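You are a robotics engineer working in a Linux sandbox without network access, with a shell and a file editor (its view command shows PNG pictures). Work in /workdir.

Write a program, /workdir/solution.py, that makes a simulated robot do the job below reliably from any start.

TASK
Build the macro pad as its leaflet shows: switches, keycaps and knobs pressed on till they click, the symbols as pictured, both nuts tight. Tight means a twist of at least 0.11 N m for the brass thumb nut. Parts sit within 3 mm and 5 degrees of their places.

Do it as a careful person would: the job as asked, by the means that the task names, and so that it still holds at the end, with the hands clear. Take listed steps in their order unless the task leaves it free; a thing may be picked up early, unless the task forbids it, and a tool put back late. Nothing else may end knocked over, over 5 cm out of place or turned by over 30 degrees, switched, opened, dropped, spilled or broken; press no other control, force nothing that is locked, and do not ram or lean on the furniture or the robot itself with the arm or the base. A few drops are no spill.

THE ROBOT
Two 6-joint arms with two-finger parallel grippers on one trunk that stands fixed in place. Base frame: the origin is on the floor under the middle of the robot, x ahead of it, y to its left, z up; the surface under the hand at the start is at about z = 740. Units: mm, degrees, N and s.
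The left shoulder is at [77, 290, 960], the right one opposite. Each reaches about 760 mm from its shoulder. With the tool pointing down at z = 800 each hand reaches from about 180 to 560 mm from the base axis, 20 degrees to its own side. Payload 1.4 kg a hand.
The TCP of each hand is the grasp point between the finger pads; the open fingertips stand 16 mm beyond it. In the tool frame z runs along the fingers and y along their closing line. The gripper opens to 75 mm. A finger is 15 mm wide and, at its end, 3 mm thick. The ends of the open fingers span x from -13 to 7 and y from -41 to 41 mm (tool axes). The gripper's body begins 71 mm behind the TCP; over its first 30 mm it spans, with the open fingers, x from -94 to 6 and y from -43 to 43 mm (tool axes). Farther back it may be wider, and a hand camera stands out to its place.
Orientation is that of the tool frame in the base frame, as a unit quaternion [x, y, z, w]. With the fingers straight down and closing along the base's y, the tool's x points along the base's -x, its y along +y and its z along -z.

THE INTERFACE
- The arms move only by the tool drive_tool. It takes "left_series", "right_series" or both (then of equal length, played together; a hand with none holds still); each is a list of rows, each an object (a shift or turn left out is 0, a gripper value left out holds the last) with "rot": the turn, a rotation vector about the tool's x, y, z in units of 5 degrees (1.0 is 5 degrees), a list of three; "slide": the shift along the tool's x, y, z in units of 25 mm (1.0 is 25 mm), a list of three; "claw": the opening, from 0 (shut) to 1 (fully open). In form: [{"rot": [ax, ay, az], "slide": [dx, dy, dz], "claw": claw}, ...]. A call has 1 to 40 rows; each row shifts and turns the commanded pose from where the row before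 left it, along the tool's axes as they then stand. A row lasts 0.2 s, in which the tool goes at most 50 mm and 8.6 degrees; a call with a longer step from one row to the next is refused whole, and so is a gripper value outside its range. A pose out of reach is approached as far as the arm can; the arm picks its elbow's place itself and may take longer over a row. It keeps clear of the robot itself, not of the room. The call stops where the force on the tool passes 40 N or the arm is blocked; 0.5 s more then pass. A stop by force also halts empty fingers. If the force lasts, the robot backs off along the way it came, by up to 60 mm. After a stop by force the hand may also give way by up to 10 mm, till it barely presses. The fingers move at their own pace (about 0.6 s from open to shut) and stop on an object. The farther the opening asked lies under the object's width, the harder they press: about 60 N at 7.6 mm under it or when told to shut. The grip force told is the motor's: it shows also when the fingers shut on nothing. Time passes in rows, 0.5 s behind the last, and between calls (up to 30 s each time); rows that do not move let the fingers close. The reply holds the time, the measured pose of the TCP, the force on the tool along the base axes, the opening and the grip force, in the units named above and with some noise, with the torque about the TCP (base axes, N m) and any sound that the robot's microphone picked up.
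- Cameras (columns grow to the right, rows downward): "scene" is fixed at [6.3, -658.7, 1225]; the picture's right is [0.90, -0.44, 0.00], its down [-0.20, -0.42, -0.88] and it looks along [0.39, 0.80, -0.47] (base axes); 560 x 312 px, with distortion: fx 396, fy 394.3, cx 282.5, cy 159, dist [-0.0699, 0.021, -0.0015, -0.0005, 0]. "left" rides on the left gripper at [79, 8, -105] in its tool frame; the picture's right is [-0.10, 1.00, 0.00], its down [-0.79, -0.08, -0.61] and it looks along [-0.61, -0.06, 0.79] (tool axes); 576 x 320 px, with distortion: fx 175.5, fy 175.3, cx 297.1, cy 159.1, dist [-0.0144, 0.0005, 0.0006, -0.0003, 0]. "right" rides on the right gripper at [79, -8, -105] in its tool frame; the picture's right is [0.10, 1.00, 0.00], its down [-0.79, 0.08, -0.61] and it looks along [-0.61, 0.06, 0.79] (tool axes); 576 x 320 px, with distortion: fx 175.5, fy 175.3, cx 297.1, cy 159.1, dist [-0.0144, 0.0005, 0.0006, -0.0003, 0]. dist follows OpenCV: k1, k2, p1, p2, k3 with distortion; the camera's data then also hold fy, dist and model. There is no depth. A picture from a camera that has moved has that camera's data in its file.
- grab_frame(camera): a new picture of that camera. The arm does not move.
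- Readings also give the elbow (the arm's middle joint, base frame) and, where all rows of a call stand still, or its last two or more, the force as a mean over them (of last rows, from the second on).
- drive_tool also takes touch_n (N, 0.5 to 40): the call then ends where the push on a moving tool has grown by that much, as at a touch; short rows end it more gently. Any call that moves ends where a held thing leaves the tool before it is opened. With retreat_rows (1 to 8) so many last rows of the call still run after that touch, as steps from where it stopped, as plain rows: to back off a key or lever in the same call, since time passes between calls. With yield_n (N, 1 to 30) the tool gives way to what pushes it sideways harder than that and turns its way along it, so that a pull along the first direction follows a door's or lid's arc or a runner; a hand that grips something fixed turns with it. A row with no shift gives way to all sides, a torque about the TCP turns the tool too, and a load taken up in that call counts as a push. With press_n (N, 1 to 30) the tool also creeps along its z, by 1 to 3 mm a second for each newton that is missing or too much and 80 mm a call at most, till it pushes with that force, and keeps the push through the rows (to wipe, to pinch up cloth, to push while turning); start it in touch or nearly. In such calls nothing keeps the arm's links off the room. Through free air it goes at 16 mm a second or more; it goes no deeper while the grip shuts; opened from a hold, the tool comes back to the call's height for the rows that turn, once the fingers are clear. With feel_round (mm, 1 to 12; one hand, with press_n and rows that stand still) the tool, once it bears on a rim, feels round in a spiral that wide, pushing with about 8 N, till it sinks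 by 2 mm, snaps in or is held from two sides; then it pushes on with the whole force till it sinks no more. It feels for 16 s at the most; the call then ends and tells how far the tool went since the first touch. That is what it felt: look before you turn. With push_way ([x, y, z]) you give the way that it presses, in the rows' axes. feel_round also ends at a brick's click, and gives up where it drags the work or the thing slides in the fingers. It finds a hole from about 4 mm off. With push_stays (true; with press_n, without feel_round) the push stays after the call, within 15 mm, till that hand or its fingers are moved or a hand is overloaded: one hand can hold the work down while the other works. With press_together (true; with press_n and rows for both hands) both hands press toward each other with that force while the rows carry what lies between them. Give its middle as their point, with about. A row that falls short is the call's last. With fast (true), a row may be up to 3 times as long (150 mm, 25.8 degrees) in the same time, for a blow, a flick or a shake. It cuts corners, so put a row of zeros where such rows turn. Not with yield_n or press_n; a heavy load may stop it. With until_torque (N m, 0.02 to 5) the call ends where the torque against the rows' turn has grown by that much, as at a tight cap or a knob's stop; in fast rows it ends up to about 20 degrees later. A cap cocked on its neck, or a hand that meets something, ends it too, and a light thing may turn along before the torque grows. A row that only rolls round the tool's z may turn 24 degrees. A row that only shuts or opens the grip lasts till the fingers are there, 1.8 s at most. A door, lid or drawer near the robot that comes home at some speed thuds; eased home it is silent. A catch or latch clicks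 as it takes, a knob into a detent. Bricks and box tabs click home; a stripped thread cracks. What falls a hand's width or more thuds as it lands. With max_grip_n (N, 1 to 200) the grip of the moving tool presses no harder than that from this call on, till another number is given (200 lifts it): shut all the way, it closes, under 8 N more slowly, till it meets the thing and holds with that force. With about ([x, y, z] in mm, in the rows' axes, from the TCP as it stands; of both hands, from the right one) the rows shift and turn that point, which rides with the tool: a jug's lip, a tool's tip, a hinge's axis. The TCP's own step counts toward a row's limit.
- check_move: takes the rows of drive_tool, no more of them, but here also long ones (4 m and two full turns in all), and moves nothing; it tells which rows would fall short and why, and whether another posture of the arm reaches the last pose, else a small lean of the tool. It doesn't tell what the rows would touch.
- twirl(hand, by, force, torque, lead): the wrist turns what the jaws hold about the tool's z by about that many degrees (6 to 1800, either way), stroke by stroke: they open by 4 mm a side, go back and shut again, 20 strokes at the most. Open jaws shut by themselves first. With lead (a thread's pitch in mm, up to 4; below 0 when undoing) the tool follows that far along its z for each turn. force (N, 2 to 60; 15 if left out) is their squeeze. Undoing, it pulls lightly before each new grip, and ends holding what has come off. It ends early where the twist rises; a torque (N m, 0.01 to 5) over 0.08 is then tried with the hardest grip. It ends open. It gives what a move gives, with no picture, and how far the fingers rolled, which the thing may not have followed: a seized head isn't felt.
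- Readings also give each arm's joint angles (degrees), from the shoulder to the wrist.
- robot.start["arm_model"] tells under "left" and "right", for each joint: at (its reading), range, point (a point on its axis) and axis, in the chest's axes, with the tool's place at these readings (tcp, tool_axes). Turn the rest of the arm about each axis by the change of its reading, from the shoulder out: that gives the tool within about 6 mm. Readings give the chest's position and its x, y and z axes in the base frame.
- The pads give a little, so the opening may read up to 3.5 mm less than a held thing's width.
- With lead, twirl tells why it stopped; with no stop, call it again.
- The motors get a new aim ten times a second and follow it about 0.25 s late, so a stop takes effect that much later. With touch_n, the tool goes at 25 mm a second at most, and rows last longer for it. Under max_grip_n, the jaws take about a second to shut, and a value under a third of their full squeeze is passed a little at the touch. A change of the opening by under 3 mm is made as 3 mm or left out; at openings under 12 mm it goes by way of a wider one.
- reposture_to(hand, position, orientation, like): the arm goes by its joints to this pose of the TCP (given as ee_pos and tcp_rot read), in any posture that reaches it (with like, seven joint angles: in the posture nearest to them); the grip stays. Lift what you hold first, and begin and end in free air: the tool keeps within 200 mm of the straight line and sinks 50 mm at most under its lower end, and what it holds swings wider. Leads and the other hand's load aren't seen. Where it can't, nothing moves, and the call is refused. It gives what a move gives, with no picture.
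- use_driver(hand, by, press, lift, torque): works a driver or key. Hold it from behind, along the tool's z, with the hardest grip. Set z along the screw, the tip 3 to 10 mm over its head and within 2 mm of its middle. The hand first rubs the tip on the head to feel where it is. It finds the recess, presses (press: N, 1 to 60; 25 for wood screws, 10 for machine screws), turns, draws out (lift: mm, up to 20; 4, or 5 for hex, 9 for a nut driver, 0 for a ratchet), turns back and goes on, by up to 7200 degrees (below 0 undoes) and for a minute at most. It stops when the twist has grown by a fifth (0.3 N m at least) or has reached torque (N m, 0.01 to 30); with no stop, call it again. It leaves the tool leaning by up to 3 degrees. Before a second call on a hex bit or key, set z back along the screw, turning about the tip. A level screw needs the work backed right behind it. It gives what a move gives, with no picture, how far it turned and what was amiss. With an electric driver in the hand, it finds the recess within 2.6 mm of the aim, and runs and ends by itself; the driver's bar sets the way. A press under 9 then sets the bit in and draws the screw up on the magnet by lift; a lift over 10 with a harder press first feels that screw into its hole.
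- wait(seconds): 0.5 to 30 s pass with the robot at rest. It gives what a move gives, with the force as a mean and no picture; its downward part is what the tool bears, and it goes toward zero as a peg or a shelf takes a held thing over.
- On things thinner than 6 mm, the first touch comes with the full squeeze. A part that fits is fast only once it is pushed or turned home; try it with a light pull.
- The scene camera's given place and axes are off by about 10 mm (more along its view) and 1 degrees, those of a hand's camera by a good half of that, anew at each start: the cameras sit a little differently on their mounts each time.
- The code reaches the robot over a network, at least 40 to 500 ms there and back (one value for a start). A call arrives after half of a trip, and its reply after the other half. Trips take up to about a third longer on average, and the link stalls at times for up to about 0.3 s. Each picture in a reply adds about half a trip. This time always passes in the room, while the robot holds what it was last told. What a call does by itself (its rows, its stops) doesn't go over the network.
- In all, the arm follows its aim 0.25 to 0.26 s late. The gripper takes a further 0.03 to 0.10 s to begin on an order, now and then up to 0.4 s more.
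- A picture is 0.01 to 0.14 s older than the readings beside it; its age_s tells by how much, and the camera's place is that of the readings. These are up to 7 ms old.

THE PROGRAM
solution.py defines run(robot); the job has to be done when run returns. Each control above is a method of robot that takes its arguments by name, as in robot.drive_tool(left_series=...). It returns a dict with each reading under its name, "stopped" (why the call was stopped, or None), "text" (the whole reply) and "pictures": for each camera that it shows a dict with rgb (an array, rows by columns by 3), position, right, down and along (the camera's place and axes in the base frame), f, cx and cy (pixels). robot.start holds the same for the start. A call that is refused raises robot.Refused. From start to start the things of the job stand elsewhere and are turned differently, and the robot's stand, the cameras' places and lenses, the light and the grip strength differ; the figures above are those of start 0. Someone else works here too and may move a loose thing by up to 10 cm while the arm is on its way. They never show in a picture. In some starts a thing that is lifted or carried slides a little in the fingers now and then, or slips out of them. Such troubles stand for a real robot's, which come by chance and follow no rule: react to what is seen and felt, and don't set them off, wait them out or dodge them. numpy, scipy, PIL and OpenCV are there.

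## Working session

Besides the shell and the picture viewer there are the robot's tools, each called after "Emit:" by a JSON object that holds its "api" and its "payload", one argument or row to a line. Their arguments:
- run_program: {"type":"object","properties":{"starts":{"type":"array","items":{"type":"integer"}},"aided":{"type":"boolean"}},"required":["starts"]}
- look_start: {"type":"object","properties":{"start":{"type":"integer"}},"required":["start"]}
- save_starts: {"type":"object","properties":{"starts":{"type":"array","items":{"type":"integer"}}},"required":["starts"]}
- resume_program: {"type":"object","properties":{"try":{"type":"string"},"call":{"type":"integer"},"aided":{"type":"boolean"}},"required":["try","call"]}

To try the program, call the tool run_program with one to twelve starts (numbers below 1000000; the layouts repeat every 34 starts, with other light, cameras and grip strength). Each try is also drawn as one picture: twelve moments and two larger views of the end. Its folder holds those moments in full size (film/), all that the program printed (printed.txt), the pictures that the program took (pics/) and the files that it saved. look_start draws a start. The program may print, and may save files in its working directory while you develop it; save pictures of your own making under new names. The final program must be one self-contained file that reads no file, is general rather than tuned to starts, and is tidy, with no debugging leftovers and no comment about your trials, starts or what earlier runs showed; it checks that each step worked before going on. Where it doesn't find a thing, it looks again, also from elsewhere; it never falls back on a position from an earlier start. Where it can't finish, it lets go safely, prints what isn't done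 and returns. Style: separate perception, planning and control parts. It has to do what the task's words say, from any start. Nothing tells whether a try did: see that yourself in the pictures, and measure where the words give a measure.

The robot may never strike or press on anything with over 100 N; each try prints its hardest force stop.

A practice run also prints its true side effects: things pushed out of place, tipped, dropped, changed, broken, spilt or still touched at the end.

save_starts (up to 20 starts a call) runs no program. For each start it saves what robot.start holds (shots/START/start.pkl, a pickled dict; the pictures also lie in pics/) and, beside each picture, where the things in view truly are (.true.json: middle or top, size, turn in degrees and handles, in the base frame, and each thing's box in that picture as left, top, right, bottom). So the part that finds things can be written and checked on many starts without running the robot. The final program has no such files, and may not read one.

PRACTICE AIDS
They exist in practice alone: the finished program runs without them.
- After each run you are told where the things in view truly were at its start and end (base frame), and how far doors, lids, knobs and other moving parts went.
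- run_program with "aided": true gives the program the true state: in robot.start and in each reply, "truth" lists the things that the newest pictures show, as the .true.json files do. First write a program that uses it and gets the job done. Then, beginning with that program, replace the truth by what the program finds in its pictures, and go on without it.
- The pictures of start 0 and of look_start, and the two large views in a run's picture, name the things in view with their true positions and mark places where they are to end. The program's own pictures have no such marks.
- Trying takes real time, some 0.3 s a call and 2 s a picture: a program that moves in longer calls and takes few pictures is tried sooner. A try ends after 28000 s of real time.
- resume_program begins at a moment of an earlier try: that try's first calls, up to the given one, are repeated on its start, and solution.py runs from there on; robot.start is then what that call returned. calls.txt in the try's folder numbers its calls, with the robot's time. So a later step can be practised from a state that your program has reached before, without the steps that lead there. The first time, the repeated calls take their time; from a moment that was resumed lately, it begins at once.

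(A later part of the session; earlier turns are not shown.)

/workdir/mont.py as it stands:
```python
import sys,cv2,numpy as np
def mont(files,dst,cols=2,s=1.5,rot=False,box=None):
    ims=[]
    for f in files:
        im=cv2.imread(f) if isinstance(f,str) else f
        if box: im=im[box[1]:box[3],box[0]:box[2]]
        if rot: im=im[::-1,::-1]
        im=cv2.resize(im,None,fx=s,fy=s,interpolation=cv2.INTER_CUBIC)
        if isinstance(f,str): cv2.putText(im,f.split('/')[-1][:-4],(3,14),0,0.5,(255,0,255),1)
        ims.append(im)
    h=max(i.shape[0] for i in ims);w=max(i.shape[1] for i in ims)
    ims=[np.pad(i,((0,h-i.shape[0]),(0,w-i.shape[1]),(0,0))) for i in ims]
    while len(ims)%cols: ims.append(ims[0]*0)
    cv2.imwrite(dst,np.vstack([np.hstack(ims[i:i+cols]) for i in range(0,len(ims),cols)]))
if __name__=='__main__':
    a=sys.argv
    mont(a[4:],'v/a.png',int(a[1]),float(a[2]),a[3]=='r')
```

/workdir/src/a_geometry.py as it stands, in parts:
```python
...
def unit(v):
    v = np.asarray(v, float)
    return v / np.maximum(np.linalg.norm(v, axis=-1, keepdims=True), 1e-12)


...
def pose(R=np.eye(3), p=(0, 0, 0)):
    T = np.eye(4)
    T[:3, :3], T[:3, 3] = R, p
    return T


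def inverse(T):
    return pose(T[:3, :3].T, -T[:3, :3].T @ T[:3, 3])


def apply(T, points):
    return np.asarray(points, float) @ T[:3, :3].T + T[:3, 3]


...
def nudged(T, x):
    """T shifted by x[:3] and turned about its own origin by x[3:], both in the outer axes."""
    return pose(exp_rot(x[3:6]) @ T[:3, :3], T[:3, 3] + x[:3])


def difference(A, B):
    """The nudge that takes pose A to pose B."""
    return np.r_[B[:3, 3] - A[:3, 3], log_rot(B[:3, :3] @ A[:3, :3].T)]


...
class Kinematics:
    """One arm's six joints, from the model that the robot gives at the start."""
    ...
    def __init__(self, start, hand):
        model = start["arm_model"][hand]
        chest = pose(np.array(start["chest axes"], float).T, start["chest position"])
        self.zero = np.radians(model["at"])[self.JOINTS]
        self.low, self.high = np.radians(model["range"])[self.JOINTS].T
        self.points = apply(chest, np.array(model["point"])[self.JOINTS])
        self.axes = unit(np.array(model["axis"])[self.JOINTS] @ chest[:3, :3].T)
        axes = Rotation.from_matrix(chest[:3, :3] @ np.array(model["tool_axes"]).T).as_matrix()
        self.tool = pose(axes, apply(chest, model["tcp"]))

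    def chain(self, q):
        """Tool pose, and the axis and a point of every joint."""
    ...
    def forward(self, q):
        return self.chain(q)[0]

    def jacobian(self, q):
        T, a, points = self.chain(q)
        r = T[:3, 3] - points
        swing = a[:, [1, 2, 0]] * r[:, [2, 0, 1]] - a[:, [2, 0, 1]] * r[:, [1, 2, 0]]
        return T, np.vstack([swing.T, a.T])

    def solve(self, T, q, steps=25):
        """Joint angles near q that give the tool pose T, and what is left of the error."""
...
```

View /workdir/v/a.png

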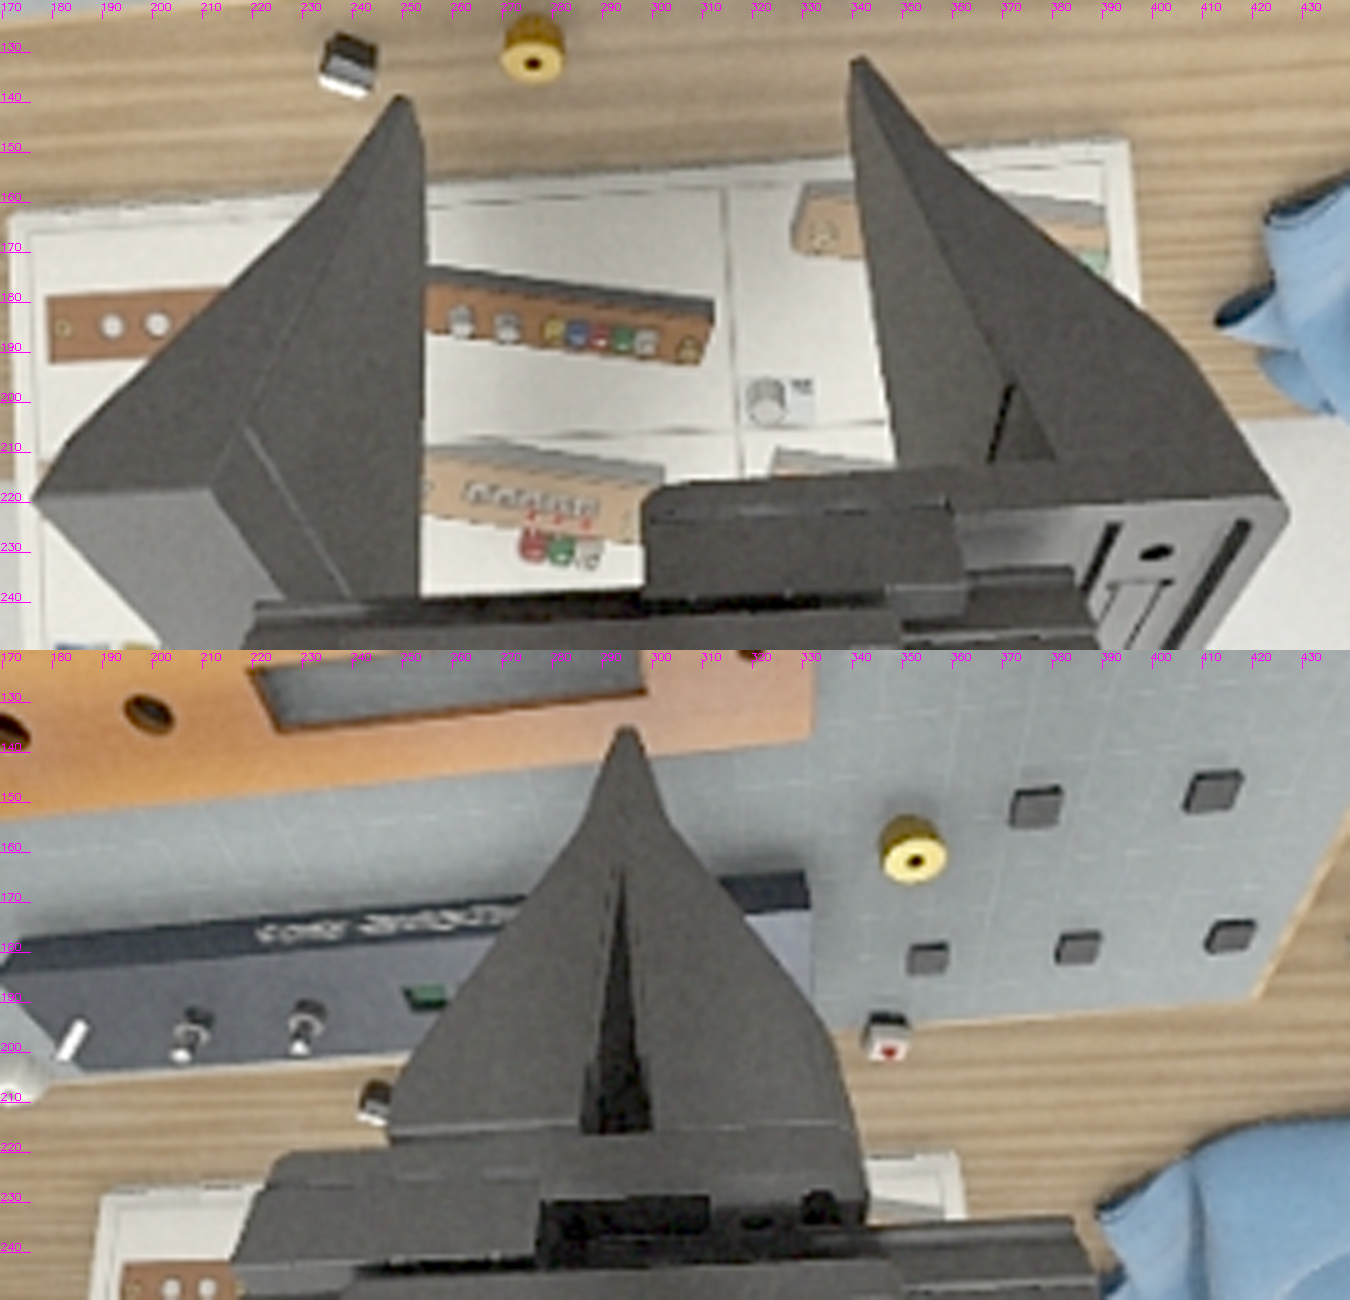

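```bash
cd /workdir/src; cat > b_models.py <<'E'


# =============================================================================
# What the things look like (mm). The world frame lies in the middle of the
# board's top: x toward the leaflet, y along the board to the left, z up.
# =============================================================================
TABLE_Z = -12.0
BOARD = np.array([120.0, 300.0])          # half sizes
MAT = np.array([114.0, 294.0])
PADS = [(75, 275), (75, 225), (75, 175), (10, 250), (10, 200)]
PAD_HALF, PAD_HEIGHT = 7.0, 3.0
RAILS_Y = (-85.0, 85.0)

# The case's frame lies in the middle of its top, the wooden frame's in the middle of its underside.
PLATE = np.array([28.0, 133.0])
CASE_HEIGHT, FRAME_HEIGHT, RAIL_HEIGHT = 19.0, 6.0, 10.0
SOCKETS_Y = 44.0 + 19.05 * np.array([2, 1, 0, -1, -2])
SOCKET_HALF = 7.2
SHAFTS_Y, SHAFT_HEIGHT = (-35.0, -75.0), 18.0
STUDS_Y, STUD_HEIGHT = (118.0, -118.0), 18.0
WINDOW_Y, WINDOW = 44.0, np.array([10.0, 48.1])
E
cat > c_tracking.py <<'E'


# =============================================================================
# Perception: pictures, and the poses of the large things from their edges
# =============================================================================
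class Picture:
    """A hand camera's picture, with its lens and its pose in the world."""

    def __init__(self, data):
        self.rgb = np.asarray(data["rgb"], np.float32)
        self.height, self.width = self.rgb.shape[:2]
        self.K = np.array([[data["f"], 0, data["cx"]], [0, data.get("fy", data["f"]), data["cy"]], [0, 0, 1]])
        self.dist = np.array(data.get("dist", np.zeros(5)), float)
        axes = np.array([data["right"], data["down"], data["along"]]).T
        self.reported = pose(Rotation.from_matrix(axes).as_matrix(), data["position"])
        self.pose = self.reported
        self.hidden = np.zeros((self.height, self.width), np.uint8)

    @property
    def eye(self):
        return self.pose[:3, 3]

    def local(self, points):
        return (np.asarray(points, float) - self.eye) @ self.pose[:3, :3]

    def project(self, points):
        return self.project_local(self.local(points))

    def project_local(self, X):
        depth = np.maximum(X[..., 2], 1.0)
        x, y = X[..., 0] / depth, X[..., 1] / depth
        k1, k2, p1, p2 = self.dist[:4]
        r = np.minimum(x * x + y * y, 6.0)
        gain = 1 + k1 * r + k2 * r * r
        near = r < 6
        u = x * gain + near * (2 * p1 * x * y + p2 * (r + 2 * x * x))
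        v = y * gain + near * (p1 * (r + 2 * y * y) + 2 * p2 * x * y)
        return np.stack([self.K[0, 0] * u + self.K[0, 2], self.K[1, 1] * v + self.K[1, 2]], -1)

    def rays(self, uv):
        xy = cv2.undistortPoints(np.array(uv, float).reshape(-1, 1, 2), self.K, self.dist).reshape(-1, 2)
        return np.c_[xy, np.ones(len(xy))] @ self.pose[:3, :3].T

    def on_level(self, uv, z):
        """Where the rays through these pixels meet the level z."""
        rays = self.rays(uv)
        return self.eye + rays * ((z - self.eye[2]) / np.minimum(rays[:, 2:], -1e-3))

    def sample(self, uv, image=None):
        uv = uv.astype(np.float32)
        return cv2.remap(self.rgb if image is None else image, uv[..., 0], uv[..., 1], cv2.INTER_LINEAR,
                         borderMode=cv2.BORDER_REPLICATE)

    def shows(self, uv):
        """Which pixels lie in the picture and off the robot's own hand."""
        uv = np.clip(uv, -9, 9999).astype(np.float32)
        flat = uv.reshape(-1, uv.shape[-2], 2)
        blocked = cv2.remap(self.hidden, flat[..., 0], flat[..., 1], cv2.INTER_NEAREST, borderValue=1)
        return blocked.reshape(uv.shape[:-1]) == 0


OUTLINE, CREASE, LINE = range(3)
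WARM = np.array([1.0, 0.0, -1.0])
BRIGHT = np.array([1.0, 1.0, 1.0]) / 3
BLUISH = np.array([0.0, -0.5, 1.5])


def edge(a, b, face, other, contrast, kind=OUTLINE, spacing=4.0):
    """Samples along an edge between two faces, one to a row. `contrast` weighs the colours so that
    the step from outside to inside comes to about 1 or more, as a share of the brightness."""
    a, b = np.array(a, float), np.array(b, float)
    count = max(2, round(np.linalg.norm(b - a) / spacing))
    points = a + np.outer((np.arange(count) + 0.5) / count, b - a)
    return np.c_[points, np.tile(np.r_[unit(b - a), face, other, contrast, kind], (count, 1))]


def rim(middle, half, z, face, contrast, kind=OUTLINE, hole=False, spacing=4.0, trim=0.0):
    """The four edges round a level rectangle, or round a rectangular hole."""
    rows = []
    for side in np.array([[1, 0, 0], [0, 1, 0], [-1, 0, 0], [0, -1, 0]], float):
        along = np.cross(UP, side)
        size = np.r_[half, 0]
        centre, reach = np.r_[middle, z] + side * size, along * (size - trim)
        rows.append(edge(centre - reach, centre + reach, face, -side if hole else side, contrast, kind, spacing))
    return np.vstack(rows)


def round_hole(y, radius, z, contrast):
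    angles = np.linspace(0, 2 * np.pi, int(radius * 3) + 3, endpoint=False)
    out = np.c_[np.cos(angles), np.sin(angles), 0 * angles]
    same = np.ones((len(out), 1))
    return np.c_[out * radius + (0, y, z), np.cross(UP, out), same * UP, -out, same * contrast, same * CREASE]


def board_edges():
    rows = [rim((0, 0), MAT, 0, UP, -WARM / 0.25, CREASE, spacing=5)]
    for x in np.arange(-106, 100, 20.0):
        rows.append(edge((x, -286, 0), (x, 274, 0), UP, (1, 0, 0), BRIGHT / 0.03, LINE, 10))
    for y in np.arange(-286, 280, 20.0):
        rows.append(edge((-106, y, 0), (94, y, 0), UP, (0, 1, 0), BRIGHT / 0.03, LINE, 10))
    for pad in PADS:
        rows += [rim(pad, (PAD_HALF, PAD_HALF), z, face, -BRIGHT / 0.4, trim=1)
                 for z, face in ((PAD_HEIGHT, UP), (0, -UP))]
    return np.vstack(rows)


def case_edges(open_sockets=range(5), bare=True):
    rows = [rim((0, 0), PLATE, -CASE_HEIGHT, -UP, -BRIGHT / 0.35, spacing=3)]
    if bare:
        rows.append(rim((0, 0), PLATE, 0, UP, -BRIGHT / 0.35, spacing=3))
        rows += [rim((0, SOCKETS_Y[i]), (SOCKET_HALF, SOCKET_HALF), 0, UP, BLUISH / 0.4, CREASE, True, 3, 1)
                 for i in open_sockets]
    return np.vstack(rows)


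def frame_edges(loose=True):
    rows = [rim((0, 0), PLATE, z, face, WARM / 0.5, spacing=3, trim=4) for z, face in ((FRAME_HEIGHT, UP), (0, -UP))]
    rows.append(rim((0, WINDOW_Y), WINDOW, FRAME_HEIGHT, UP, WARM / 0.5, hole=True, spacing=3, trim=1))
    if loose:
        rows += [round_hole(y, 3.0, FRAME_HEIGHT, WARM / 0.6) for y in STUDS_Y]
        rows += [round_hole(y, 6.2, FRAME_HEIGHT, WARM / 0.6) for y in SHAFTS_Y]
    return np.vstack(rows)


def box(T, low, high):
    """A box as its middle's pose and its half sizes."""
    low, high = np.array(low, float), np.array(high, float)
    return T @ pose(p=(low + high) / 2), (high - low) / 2


def behind(eye, points, boxes):
    """Which points are hidden from the eye by one of the boxes."""
    hidden = np.zeros(len(points), bool)
    for T, half in boxes:
        start = (eye - T[:3, 3]) @ T[:3, :3]
        ray = (points - eye) @ T[:3, :3] + 1e-9
        a, b = (-half - start) / ray, (half - start) / ray
        enter, leave = np.minimum(a, b).max(1), np.maximum(a, b).min(1)
        hidden |= (enter < leave) & (leave > 0) & (enter < 1)
    return hidden


def spread(shift, turn_deg):
    """Covariance of a pose from its spread in mm and degrees (one value, or one for each axis)."""
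    return np.diag(np.r_[np.broadcast_to(shift, 3), np.radians(np.broadcast_to(turn_deg, 3))] ** 2 + 1e-12)


class Body:
    """A rigid thing that is followed by its edges; without a covariance it stands fixed."""

    def __init__(self, edges, T=np.eye(4), covariance=None, boxes=()):
        self.edges, self.pose, self.covariance, self.boxes = edges, T, covariance, boxes
        self.seen = self.found = 0

    def solids(self):
        return [(self.pose @ T, half) for T, half in self.boxes]


class EdgeFit:
    """Moves the camera and the free bodies till their edges lie on those of the picture."""
    STEP = 0.5

    def __init__(self, picture, covariance, bodies, screens=()):
        self.picture, self.bodies, self.screens = picture, bodies, list(screens)
        self.free = [picture] + [body for body in bodies if body.covariance is not None]
        self.first = [thing.pose for thing in self.free]
        self.prior = np.zeros((6 * len(self.free),) * 2)
        for i, block in enumerate([covariance] + [body.covariance for body in self.free[1:]]):
            self.prior[6 * i:6 * i + 6, 6 * i:6 * i + 6] = block
        self.root = np.linalg.cholesky(self.prior)
        self.x = np.zeros(len(self.prior))
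        self.covariance = self.prior

    def _set(self, x):
        self.x = x
        for thing, first, step in zip(self.free, self.first, (self.root @ x).reshape(-1, 6)):
            thing.pose = nudged(first, step)

    def _look(self, reach, lines):
        """For every visible sample: how the picture answers along its normal, and its Jacobian."""
        picture = self.picture
        owner = np.concatenate([np.full(len(body.edges), i) for i, body in enumerate(self.bodies)])
        rows = np.vstack([np.c_[apply(body.pose, body.edges[:, :3]),
                                (body.edges[:, 3:12].reshape(-1, 3) @ body.pose[:3, :3].T).reshape(-1, 9),
                                body.edges[:, 12:]] for body in self.bodies])
        X, kind = rows[:, :3], rows[:, 15]
        view = unit(picture.eye - X)
        front, other = (view * rows[:, 6:9]).sum(1), (view * rows[:, 9:12]).sum(1)
        local = picture.local(X)
        keep = np.where(kind == OUTLINE, front * other < 0, front > 0.15) & (local[:, 2] > 20)
        keep &= (kind != LINE) | (lines & (front * picture.K[0, 0] > 0.45 * local[:, 2]))
        keep[keep] = picture.shows(picture.project_local(local[keep])[None])[0] if keep.any() else []
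        outward = np.where(kind[:, None] == OUTLINE, rows[:, 6:9] + rows[:, 9:12], rows[:, 9:12])
        boxes = self.screens + [solid for body in self.bodies for solid in body.solids()]
        keep[keep] = ~behind(picture.eye, X[keep] + 0.8 * outward[keep] + 0.2 * view[keep], boxes)
        rows, X, kind, local, owner, outward = (a[keep] for a in (rows, X, kind, local, owner, outward))
        if not len(rows):
            return None

        uv = picture.project_local(local)
        tangent = unit(picture.project(X + 0.5 * rows[:, 3:6]) - uv)
        normal = tangent[:, ::-1] * (1, -1)
        normal *= np.sign(((picture.project(X + outward) - uv) * normal).sum(1))[:, None]
        offsets = np.arange(-reach - 2, reach + 2.1, self.STEP)
        path = uv[:, None] + normal[:, None] * offsets[:, None]
        width = np.where(kind == LINE, 2.5, 1.0)[:, None, None] * tangent[:, None]
        colours = sum(picture.sample(path + k * width) for k in (-1, -0.5, 0, 0.5, 1)) / 5
        value = np.einsum("ijk,ik->ij", colours, rows[:, 12:15])
        light = colours.mean(2)
        light = (light[:, :-8] + light[:, 8:]) / 2 + 10
        step = value[:, 2:-6] - value[:, 6:-2]
        ridge = value[:, 4:-4] - (value[:, :-8] + value[:, 8:]) / 2
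        answer = np.where(kind[:, None] == LINE, ridge, step)
        clear = picture.shows(path)
        answer *= clear[:, :-8] & clear[:, 8:]

        pull = np.c_[normal, -(normal * local[:, :2]).sum(1) / local[:, 2]] * picture.K[0, 0] / local[:, 2:]
        pull = pull @ picture.pose[:3, :3].T
        J = np.zeros((len(X), len(self.x)))
        J[:, :6] = -np.c_[pull, np.cross(X - picture.eye, pull)]
        for i, body in enumerate(self.free[1:], 1):
            own = owner == self.bodies.index(body)
            J[own, 6 * i:6 * i + 6] = np.c_[pull, np.cross(X - body.pose[:3, 3], pull)][own]
        return offsets[4:-4], answer, answer / light, J @ self.root, kind, owner

    def search(self, reach):
        """Finds the best match within the priors, from far off, by ever narrower random trials."""
        seen = self._look(reach, False)
        if seen is None:
            return
        offsets, _, strength, J, _, _ = seen
        strength, J = strength[::2], J[::2]
        score = np.clip(strength - 0.2, 0, 0.8).astype(np.float32)
        random = np.random.default_rng(0)
        mean, root = self.x, 1.3 * np.eye(len(self.x))
        for blur in reach / self.STEP * 0.3 * 0.72 ** np.arange(7):
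            width = 2 * int(blur) + 1
            soft = cv2.blur(cv2.dilate(score, np.ones((1, width))), (width, 1), borderType=cv2.BORDER_CONSTANT)
            trials = mean + random.standard_normal((500, len(mean))) @ root.T
            index = np.rint(((trials - self.x) @ J.T - offsets[0]) / self.STEP).astype(int)
            total = soft[np.arange(len(J)), np.clip(index, 0, len(offsets) - 1)].sum(1) - 0.5 * (trials ** 2).sum(1)
            best = trials[np.argsort(-total)[:40]]
            mean = best.mean(0)
            root = np.linalg.cholesky(0.75 * np.cov(best.T) + 0.25 * root @ root.T)
        self._set(mean)

    def refine(self, reach, lines=False):
        """Robust least squares on the nearest edges."""
        seen = self._look(reach, lines)
        if seen is None:
            return
        offsets, answer, strength, J, kind, owner = seen
        peak = (answer[:, 1:-1] >= answer[:, :-2]) & (answer[:, 1:-1] > answer[:, 2:])
        peak &= (answer[:, :-2] > 0) & (answer[:, 2:] > 0) & (strength[:, 1:-1] > 0.35)
        merit = peak * np.minimum(strength[:, 1:-1], 1.5) * np.exp(-0.5 * (offsets[1:-1] / (0.7 * reach)) ** 2)
        at, each = merit.argmax(1) + 1, np.arange(len(J))
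        left, top, right = (answer[each, at + k] for k in (-1, 0, 1))
        miss = offsets[at] + self.STEP * 0.5 * (left - right) / np.minimum(left - 2 * top + right, -1e-6)
        trust = peak.any(1) * np.minimum(strength[each, at], 1) / np.where(kind == LINE, 0.9, 0.7) ** 2
        step = np.zeros(len(self.x))
        for scale in np.geomspace(max(reach / 2, 0.4), max(reach / 6, 0.4), 5):
            weight = trust / (1 + ((miss - J @ step) / scale) ** 2) ** 2
            normal = (J.T * weight) @ J + np.eye(len(step))
            step = np.linalg.solve(normal, (J.T * weight) @ miss - self.x)
        self.covariance = self.root @ np.linalg.solve(normal, self.root.T)
        good = (trust > 0) & (np.abs(miss - J @ step) < 0.8)
        for i, body in enumerate(self.bodies):
            own = (owner == i) & (kind != LINE)
            body.seen, body.found = own.sum(), (own & good).sum()
        self._set(self.x + step)

    def run(self, reach):
        while reach > 5:
            self.search(reach)
            reach /= 2.5
        for reach, lines in ((4, False), (2.5, False), (2, True), (1.5, True)):
            self.refine(reach, lines)
        return self

    def block(self, thing):
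        i = 6 * self.free.index(thing)
        return self.covariance[i:i + 6, i:i + 6]

    def share_found(self):
        return sum(body.found for body in self.bodies) / (sum(body.seen for body in self.bodies) + 10)
E
cat > ../dev/lib.py <<'E'
import glob,pickle,sys,time,json,os
sys.path.insert(0,'/workdir')
from mont import mont
for _f in sorted(glob.glob('/workdir/src/[a-z]_*.py')): exec(compile(open(_f).read(),_f,'exec'))
np.set_printoptions(suppress=True,precision=2,linewidth=170)
def draw_edges(pic,bodies,s=2):
    im=cv2.resize(pic.rgb[...,::-1].astype(np.uint8),None,fx=s,fy=s,interpolation=cv2.INTER_CUBIC)
    for b in bodies:
        e=b.edges;X=apply(b.pose,e[:,:3]);v=(pic.eye-X)@b.pose[:3,:3]
        k=np.where(e[:,15]==0,(v*e[:,6:9]).sum(1)*(v*e[:,9:12]).sum(1)<0,True)&(pic.local(X)[:,2]>10)
        for (u,v),kind in zip((pic.project(X[k])+.5)*s-.5,e[k,15]):
            if 0<=u<im.shape[1]-1 and 0<=v<im.shape[0]-1: im[int(round(v)),int(round(u))]=(255,0,255) if kind<2 else (0,255,0)
    return im
E
cat > ../dev/t1.py <<'E'
from lib import *
run=sys.argv[1]
L=pickle.load(open(f'/workdir/runs/{run}/log.pkl','rb'));st=L[0][2]
b=np.array([t for t in st['truth'] if 'frame' in t['name']][0]['centre'])+[60,0,-13]
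W=pose(p=-b)
def tool(r,h): return pose(Rotation.from_quat(r[h+'_tcp_rot']).as_matrix(),r[h+'_ee_pos'])
masks={}
for h in HANDS:
    s=np.stack([r['pictures'][h]['rgb'].max(2) for n,k,r in L if h in r['pictures']]);masks[h]=cv2.dilate(((np.percentile(s,85,axis=0)<105)&(np.arange(320)[:,None]>120)).astype(np.uint8),np.ones((5,5)))
out=[];ims=[];corr={h:np.eye(4) for h in HANDS};first={h:True for h in HANDS}
for n,k,r in L:
    if 'left_ee_pos' in r: last=r
    for h in r['pictures']:
        if h=='scene':continue
        p=Picture(r['pictures'][h]);p.hidden=masks[h];p.pose=W@p.reported@corr[h]
        B=[Body(board_edges()),Body(case_edges(),pose(p=(55,0,19)),None,[box(np.eye(4),(-28,-133,-19),(28,133,0))]),Body(frame_edges(),pose(p=(-60,0,10)),None,[box(np.eye(4),(-28,-133,0),(-10,133,6)),box(np.eye(4),(10,-133,0),(28,133,6))])]
        t=time.time();f=EdgeFit(p,spread(10,3) if first[h] else spread(6,2),B).run(30 if first[h] else 20);first[h]=False
        d=difference(W@p.reported,p.pose);c=np.sqrt(np.diag(f.block(p)))
        if len(out)<14 or f.share_found()<.6: print(len(out),h,d[:3],np.degrees(d[3:]),c[:3],np.degrees(c[3:]),[(int(b.found),int(b.seen)) for b in B],round(time.time()-t,2))
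        if f.share_found()>.5: corr[h]=inverse(W@p.reported)@p.pose
        out.append(dict(h=h,true=inverse(W)@p.pose,rep=p.reported,cov=f.block(p),share=f.share_found(),r={a:b for a,b in last.items() if a!='pictures'},cmd=k.get('cmd')))
        if len(out) in(3,6,80,84): ims.append(draw_edges(p,B))
pickle.dump((st,out),open(f'/workdir/dev/{run}.pkl','wb'))
mont(ims,'/workdir/v/a.png',2,.85,True)
E
cd ../dev; export OMP_NUM_THREADS=1; python3 t1.py 007_start3 | cut -c1-150; python3 t1.py 007_start0 | cut -c1-150
```

```text
0 right [ 3.7  -6.11 -4.57] [-2.55  0.5   1.71] [0.6 0.7 0.7] [0.07 0.11 0.05] [(309, 323), (52, 130), (242, 283)] 0.1
1 left [ 0.56 -2.96  8.39] [-1.21  0.77  6.59] [0.89 1.19 0.92] [0.1  0.14 0.08] [(237, 256), (186, 230), (221, 252)] 0.1
2 right [ 9.57 -3.3  -2.03] [-1.88  2.17  1.43] [0.39 0.19 0.21] [0.05 0.1  0.03] [(174, 200), (39, 78), (223, 304)] 0.08
3 right [10.71 -3.52 -1.73] [-1.8   1.8   1.76] [0.59 0.28 0.26] [0.06 0.13 0.03] [(179, 239), (193, 274), (53, 80)] 0.11
4 right [10.08 -2.95 -3.44] [-2.24  1.89  1.85] [0.31 0.39 0.17] [0.04 0.08 0.03] [(220, 232), (229, 272), (110, 130)] 0.11
5 right [14.56 -3.61 -0.06] [-2.3   1.51  1.83] [0.43 0.46 0.28] [0.1  0.11 0.04] [(76, 92), (51, 71), (183, 236)] 0.07
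6 right [-1.14 -4.47 -7.22] [-2.76  1.48  1.89] [0.29 0.35 0.31] [0.07 0.1  0.05] [(120, 137), (82, 165), (74, 99)] 0.07
7 right [ 8.42 -5.72 -2.55] [-2.45  1.58  1.23] [0.2  0.12 0.13] [0.03 0.06 0.02] [(204, 233), (129, 196), (271, 307)] 0.1
8 right [ 7.39 -3.11 -0.08] [-1.39  1.53  2.09] [0.33 0.19 0.25] [0.03 0.08 0.02] [(301, 339), (57, 106), (251, 306)] 0.1
9 right [  2.26  -9.99 -10.42] [-3.61  0.71  1.66] [0.18 0.27 0.25] [0.04 0.07 0.04] [(166, 180), (172, 284), (165, 243)] 0.1
10 right [11.49  4.35 -4.37] [-2.1   2.38  2.09] [0.3  0.18 0.29] [0.04 0.09 0.04] [(183, 235), (181, 296), (187, 254)] 0.11
11 right [ 7.83 -7.31 -4.26] [-2.64  1.54  1.3 ] [0.16 0.12 0.14] [0.02 0.05 0.02] [(232, 271), (102, 220), (252, 305)] 0.13
12 right [ 2.54 -7.77 -6.66] [-3.01  1.27  1.45] [0.21 0.24 0.24] [0.04 0.08 0.03] [(142, 158), (146, 272), (130, 212)] 0.1
13 right [ 3.76 -8.64 -6.61] [-3.18  1.24  1.26] [0.2  0.28 0.24] [0.05 0.08 0.04] [(122, 135), (153, 280), (74, 78)] 0.09
43 right [-2.35 -7.99 -1.65] [-2.27  1.64  1.99] [0.71 1.13 0.35] [0.19 0.2  0.16] [(92, 103), (30, 120), (0, 0)] 0.06
0 right [16.24 -1.37 -0.05] [-2.28  3.97  0.86] [0.7  0.57 0.66] [0.07 0.12 0.04] [(322, 340), (164, 206), (274, 307)] 0.12
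1 left [-12.51  -0.02   3.86] [-0.84 -4.85 -1.5 ] [0.65 0.54 0.54] [0.06 0.12 0.04] [(299, 323), (185, 245), (277, 307)] 0.1
2 right [ 3.3   1.15 -5.5 ] [-1.19  5.02  0.97] [0.44 0.19 0.2 ] [0.06 0.11 0.04] [(156, 187), (89, 107), (264, 307)] 0.07
3 right [14.09 -3.55 -0.43] [-2.03  4.73  0.99] [0.23 0.17 0.18] [0.03 0.07 0.03] [(171, 201), (180, 277), (194, 235)] 0.08
4 right [ 6.73 -2.73 -2.81] [-2.29  4.36  0.97] [0.46 0.27 0.21] [0.05 0.11 0.04] [(225, 241), (227, 296), (131, 171)] 0.06
5 right [12.19 -4.34 -2.41] [-3.24  4.14  1.  ] [0.34 0.23 0.21] [0.05 0.09 0.04] [(177, 182), (170, 238), (184, 198)] 0.06
6 right [ 7.07 -6.57 -4.93] [-3.63  3.83  0.97] [0.36 0.25 0.22] [0.05 0.09 0.05] [(194, 202), (191, 232), (117, 193)] 0.06
7 right [13.39 -6.19 -6.88] [-1.51  3.99  1.19] [0.56 0.44 0.33] [0.11 0.14 0.06] [(105, 121), (32, 92), (38, 43)] 0.04
8 right [19.64 -7.04 -5.4 ] [-2.38  3.87  0.66] [0.39 0.28 0.27] [0.05 0.1  0.03] [(134, 156), (211, 253), (225, 250)] 0.07
9 right [16.   -2.21 -1.71] [-1.    4.    0.98] [0.42 0.33 0.22] [0.07 0.11 0.03] [(118, 129), (172, 199), (45, 74)] 0.07
10 right [21.62 -8.48 -6.07] [-2.63  3.77  0.77] [0.27 0.24 0.15] [0.04 0.07 0.02] [(173, 195), (203, 237), (267, 284)] 0.09
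11 right [ 3.34  1.39 -5.84] [-1.2   5.06  1.21] [0.29 0.44 0.23] [0.04 0.08 0.03] [(196, 237), (272, 296), (115, 180)] 0.07
12 right [ 12.71   1.04 -10.99] [-0.93  3.23  2.39] [0.41 0.98 0.54] [0.16 0.14 0.13] [(62, 124), (108, 177), (13, 42)] 0.05
13 right [14.93 -4.58 -0.5 ] [-3.49  3.96  0.89] [0.27 0.2  0.24] [0.04 0.08 0.02] [(202, 218), (124, 200), (274, 304)] 0.07
170 right [-7.41  9.68  8.48] [-4.91 -6.21 -1.59] [1.95 1.94 2.31] [0.19 0.5  0.23] [(13, 234), (61, 209), (45, 208)] 0.08
```

View /workdir/v/a.png

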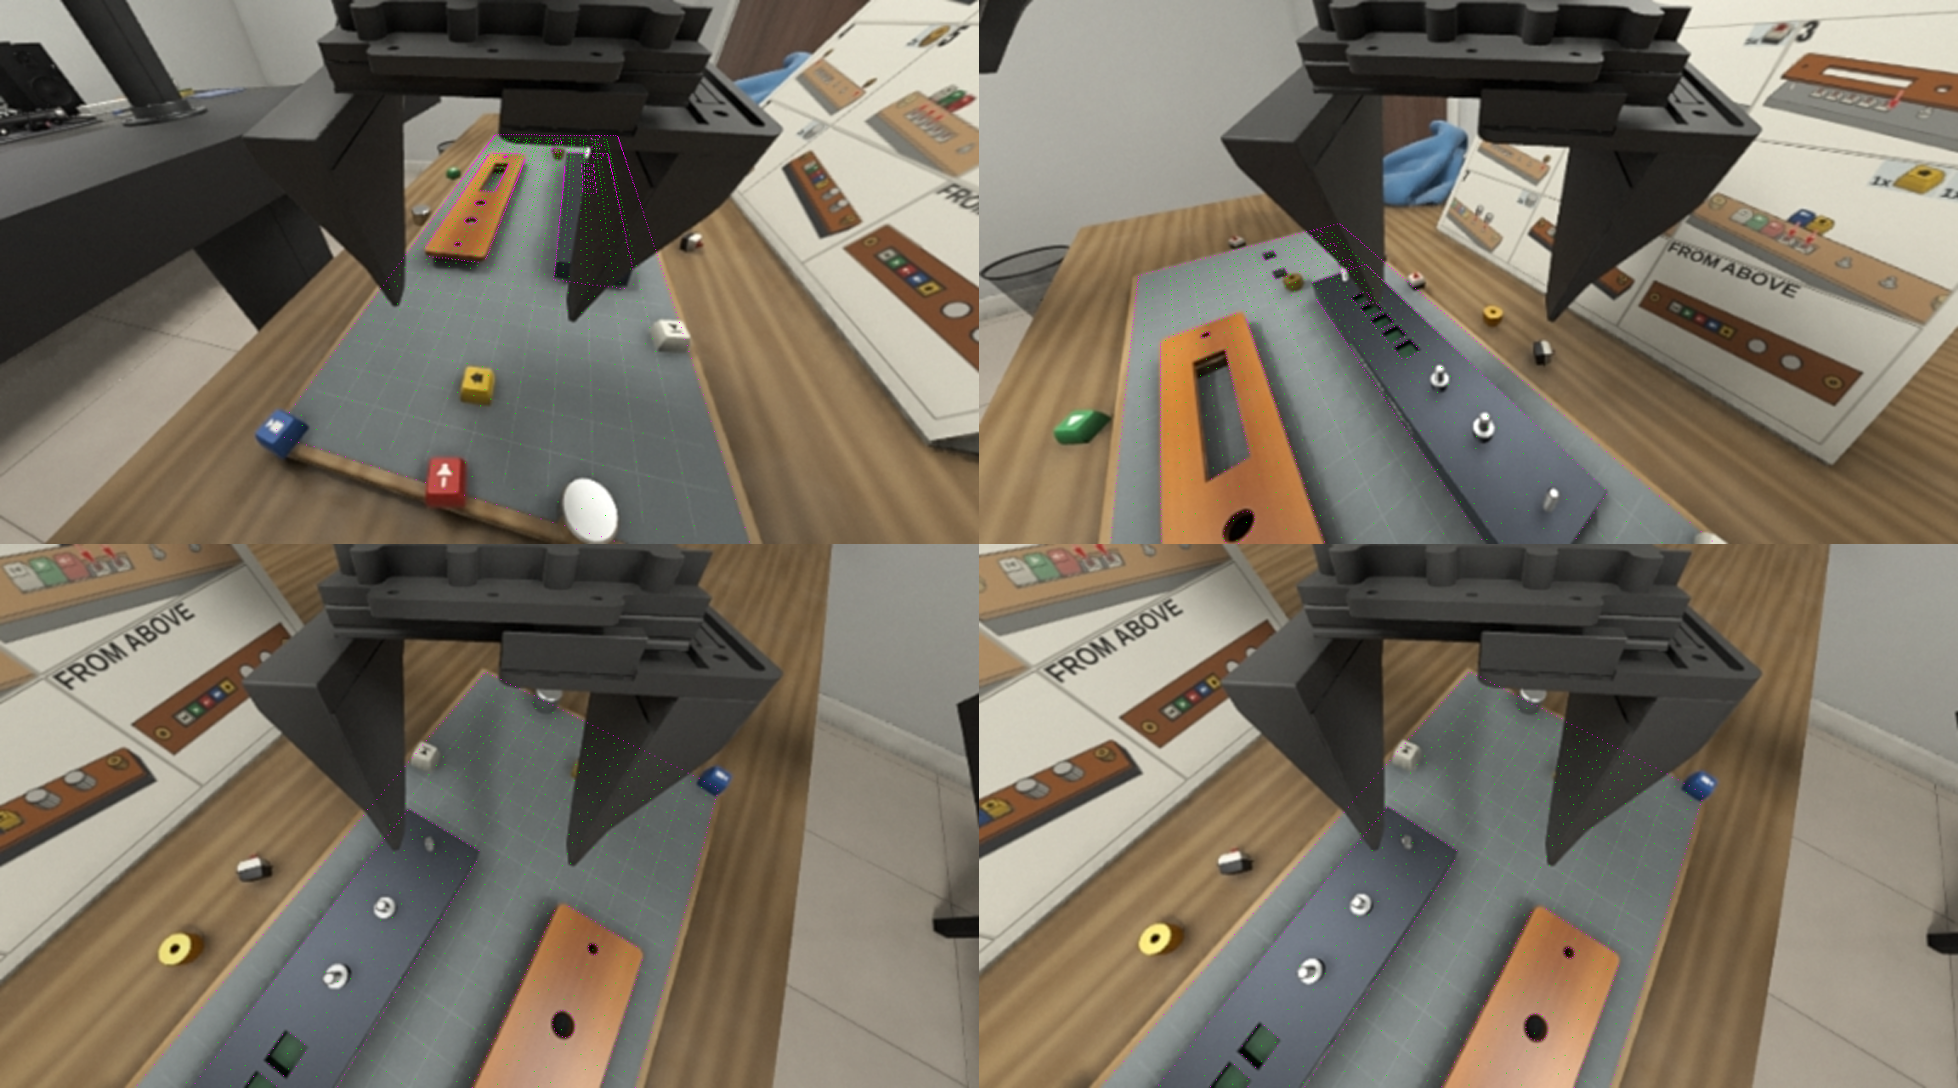

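```bash
cd /workdir/dev; cat > t2.py <<'E'
from lib import *
from scipy.optimize import least_squares
def tool(r,h): return pose(Rotation.from_quat(r[h+'_tcp_rot']).as_matrix(),r[h+'_ee_pos'])
def grav(k,q):
    T,a,P=k.chain(q)
    # rough link masses
    ms=[(1.2,(P[1]+P[2])/2,2),(1.0,(P[2]+P[3])/2,3),(0.45,(P[3]+P[4])/2,4),(.4,P[5],5),(.7,apply(T,(-40,0,-90)),6)]
    g=np.zeros(6)
    for m,c,n in ms:
        for j in range(n): g[j]+=a[j]@np.cross(c-P[j],[0,0,-9.81e-3*m])
    return g
for run in sys.argv[1:]:
  st,out=pickle.load(open(run+'.pkl','rb'))
  for h in HANDS:
    k=Kinematics(st,h);M=inverse(tool(st,h))@Picture(st['pictures'][h]).reported
    D=[o for o in out[:-3] if o['h']==h and o['share']>.65]
    for o in D:
        q=np.radians(o['r'][h+'_joint angles'])[k.JOINTS];o['q']=k.solve(o['rep']@inverse(M),q)[0];o['g']=grav(k,o['q'])
        o['qc']=k.solve(o['cmd'][h],q)[0] if o['cmd'] else o['q']
        o['Wt']=np.linalg.inv(np.linalg.cholesky(o['cov']+spread(.3,.05)))
    def res(x,raw=False):
        R=[]
        for o in D:
            dq=np.radians(x[6:12]+x[12:18]*o['g']+x[18:24]*np.tanh(o['g']/.02)+x[24:30]*np.clip(np.degrees(o['qc']-o['q'])/.6,-1,1))
            d=difference(k.forward(o['q']+dq)@M@nudged(np.eye(4),x[:6]*[1,1,1,.01745,.01745,.01745]),o['true'])
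            R.append(d if raw else o['Wt']@d)
        return np.array(R) if raw else np.r_[np.ravel(R),x[:3]/4,x[3:6]/.5,x[6:12]/3,x[12:30]/2]
    s=least_squares(res,np.zeros(30),loss='soft_l1');x=s.x;R=res(x,True)
    print(run,h,len(D),'mount',x[:6],'\n off',x[6:12],'\n sag',x[12:18],'\n lash',x[18:24],'\n lead',x[24:],'\n rms',R[:,:3].std(0),np.degrees(R[:,3:]).std(0), 'g',np.mean([o['g'] for o in D],0))
    if h=='right' and run.endswith('0'):
        for o,d in list(zip(D,R))[18:70:2]:
            T,J=k.jacobian(o['q']);e=np.degrees(k.solve(o['true']@inverse(M@nudged(np.eye(4),x[:6]*[1,1,1,.01745,.01745,.01745])),o['q'])[0]-o['q'])
            print(np.degrees(o['q']).round(1),e,o['g'][3:],np.degrees(o['qc']-o['q']))
E
python3 t2.py 007_start0 007_start3
```

```text
007_start0 left 85 mount [ 1.01 -0.34 -5.78 -0.93  0.05  0.  ] 
 off [ 1.44 -5.04  4.33 -3.86  1.38 -0.16] 
 sag [-0.    0.31 -0.41  1.32  0.76  0.01] 
 lash [-0.   -1.4   1.31  0.09  0.04  0.65] 
 lead [-0.25  0.    0.01  0.02 -0.07 -0.08] 
 rms [1.81 2.36 0.7 ] [0.19 0.28 0.09] g [ 0.    9.62  4.96  0.2  -0.01 -0.  ]
007_start0 right 79 mount [ 4.68  4.19  2.95 -0.48 -0.16 -0.4 ] 
 off [-1.16  5.8  -7.45  6.37 -0.31 -2.09] 
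 sag [-0.   -0.2   0.52  0.83 -0.14  0.02] 
 lash [-0.    1.47 -1.58 -0.14  0.1   1.09] 
 lead [-0.67 -0.02  0.01 -0.04 -0.14 -0.05] 
 rms [1.98 2.6  1.24] [0.25 0.34 0.19] g [ 0.   10.08  4.95  0.08  0.07  0.  ]
[ 20.6  21.2 104.   41.8  71.1 -56.8] [-0.57  5.36 -5.78  6.56  0.   -1.95] [0.43 0.19 0.  ] [-0.12  1.18 -1.5   1.23 -0.22 -0.27]
[43.7 36.2 87.  34.8 94.4 10.7] [-2.45  5.26 -5.98  6.56 -1.13 -3.25] [ 0.66 -0.04  0.  ] [ 0.42 -0.96  0.89 -0.59  0.31  0.51]
[18.6 32.2 89.8 56.8 90.6 31.4] [-1.01  5.19 -6.15  5.9  -0.29 -1.91] [ 0.1   0.01 -0.  ] [-0.1   0.57 -0.23  0.58 -0.12  0.4 ]
[18.6 32.2 89.8 57.4 90.6 31.4] [-1.06  5.15 -6.06  5.79 -0.28 -1.93] [0.08 0.01 0.  ] [-0.11  0.54 -0.2   0.98 -0.1   0.39]
[18.6 32.3 90.  58.7 90.6 31.5] [-1.11  5.09 -6.01  5.82 -0.34 -1.93] [0.03 0.01 0.  ] [-0.14  0.46 -0.45  0.7  -0.09  0.33]
[18.5 32.3 90.  59.  90.4 31.4] [-1.05  5.14 -6.04  5.85 -0.3  -1.92] [0.03 0.01 0.  ] [-0.05  0.48 -0.46  0.38  0.03  0.36]
[18.4 32.3 90.1 58.5 90.4 31.5] [-1.01  5.12 -6.11  5.95 -0.3  -1.87] [0.04 0.01 0.  ] [ 0.03  0.47 -0.52 -0.14  0.03  0.33]
[18.4 32.3 90.1 57.2 90.5 31.5] [-1.04  5.14 -6.05  5.98 -0.35 -1.87] [0.08 0.01 0.  ] [ 0.04  0.5  -0.49  0.14 -0.01  0.33]
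[18.4 32.3 90.  56.6 90.4 31.5] [-1.05  5.08 -5.97  5.95 -0.31 -1.88] [ 0.09  0.01 -0.  ] [ 0.04  0.48 -0.46 -0.24  0.08  0.32]
[18.5 32.3 90.1 55.5 90.5 31.6] [-1.06  5.09 -5.97  5.94 -0.36 -1.91] [ 0.12  0.01 -0.  ] [ 0.    0.51 -0.49 -0.14  0.01  0.23]
[38.9 43.  67.2 58.1 91.3  8.8] [-2.04  5.95 -7.79  7.52 -0.58 -2.67] [ 0.39 -0.01 -0.  ] [ 0.15  1.09 -0.75  0.69  0.33 -0.46]
[ 39.3  40.   83.5  62.4  92.1 -22.6] [-2.09  5.52 -6.52  6.78  0.18 -2.53] [-0.1  -0.03 -0.  ] [ 0.47 -0.52 -0.55  1.01  0.35 -0.14]
[25.1 32.7 94.1 49.7 92.4 33.2] [-1.49  5.01 -5.58  5.77 -0.49 -2.35] [ 0.16 -0.01  0.  ] [-0.05 -0.9   0.55 -0.31  0.28 -0.17]
[29.1 47.5 68.7 71.1 80.8 48.3] [-1.89  5.65 -7.59  7.08 -0.11 -2.39] [-0.13  0.13 -0.  ] [ 0.62  0.87 -0.42  0.49  0.14  0.83]
[29.1 47.5 68.7 71.2 81.3 48.2] [-1.82  5.62 -7.53  7.   -0.13 -2.32] [-0.14  0.12 -0.  ] [ 0.64  0.84 -0.39  0.33  0.64  0.88]
[29.2 47.5 68.7 71.2 82.5 48.3] [-1.88  5.79 -7.78  7.16 -0.18 -2.42] [-0.14  0.11  0.  ] [ 0.53  0.81 -0.4   0.33  0.5   0.75]
[29.3 47.7 68.5 71.3 83.  48.4] [-1.93  5.75 -7.7   7.11 -0.17 -2.47] [-0.14  0.1   0.  ] [ 0.48  0.61 -0.26  0.25 -0.06  0.69]
[29.3 47.8 69.  71.1 82.4 48.6] [-1.88  5.72 -7.69  7.15 -0.09 -2.37] [-0.15  0.11  0.  ] [ 0.46  0.58 -0.69  0.42 -0.42  0.46]
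[29.4 47.7 69.  71.  81.7 48.7] [-1.91  5.8  -7.76  7.21 -0.11 -2.42] [-0.15  0.12  0.  ] [ 0.4   0.6  -0.71  0.56 -0.7   0.41]
[29.3 47.8 68.9 71.  80.3 48.6] [-1.82  5.66 -7.48  7.02 -0.09 -2.32] [-0.15  0.13 -0.  ] [ 0.45  0.57 -0.6   0.51 -0.36  0.45]
[29.3 47.7 69.  71.2 79.3 48.7] [-1.77  5.67 -7.53  7.02 -0.04 -2.29] [-0.15  0.14 -0.  ] [ 0.46  0.65 -0.76  0.34 -0.33  0.44]
[39.9 50.2 60.8 72.9 90.1 -2.2] [-1.98  6.32 -8.46  7.73  0.09 -2.5 ] [-0.05 -0.   -0.  ] [ 0.72  0.1  -1.42  1.04  0.09 -0.06]
[21.3 58.2 49.8 71.7 89.8 16.9] [ -0.95   7.34 -11.56   8.94  -0.18  -1.74] [ 0.07  0.01 -0.  ] [ 0.23  1.9  -2.65  1.8  -0.05  0.07]
[18.6 46.3 74.4 61.6 77.1 81.9] [-0.99  5.6  -7.32  6.84 -0.13 -1.86] [0.02 0.18 0.  ] [ 0.04 -0.77 -0.15  0.25 -0.34  0.82]
[18.5 46.1 74.7 61.4 76.8 82.8] [-0.94  5.58 -7.31  6.92 -0.14 -1.83] [0.02 0.18 0.  ] [ 0.11 -0.58 -0.39  0.5  -0.07  0.94]
[18.6 46.1 74.6 61.5 76.8 83.9] [-1.    5.54 -7.25  6.73 -0.13 -1.87] [0.02 0.18 0.  ] [ 0.05 -0.6  -0.33  0.34 -0.08  0.83]
007_start3 left 85 mount [ 3.23  6.81 -4.78 -0.19 -0.45 -1.03] 
 off [-1.14 -0.35 -0.19 -0.11 -1.09  4.84] 
 sag [-0.    0.04  0.16 -0.02 -0.2   0.02] 
 lash [ 0.   -0.16 -0.08  0.11  0.13  0.97] 
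 lead [-0.29 -0.1  -0.05  0.06 -0.05 -0.05] 
 rms [1.39 0.77 0.51] [0.14 0.25 0.11] g [ 0.   10.97  5.12  0.15 -0.    0.  ]
007_start3 right 66 mount [-2.92 -2.37  3.17 -0.24  0.43  0.37] 
 off [ 0.27  2.7  -3.81  2.94  2.08 -1.72] 
 sag [-0.   -0.13  0.38 -0.03 -1.77  0.02] 
 lash [ 0.    1.   -1.23  0.18 -0.08  0.83] 
 lead [-0.34  0.01  0.1  -0.1  -0.17 -0.06] 
 rms [1.83 1.44 0.88] [0.25 0.26 0.16] g [ 0.    9.7   5.14  0.3   0.06 -0.  ]
```

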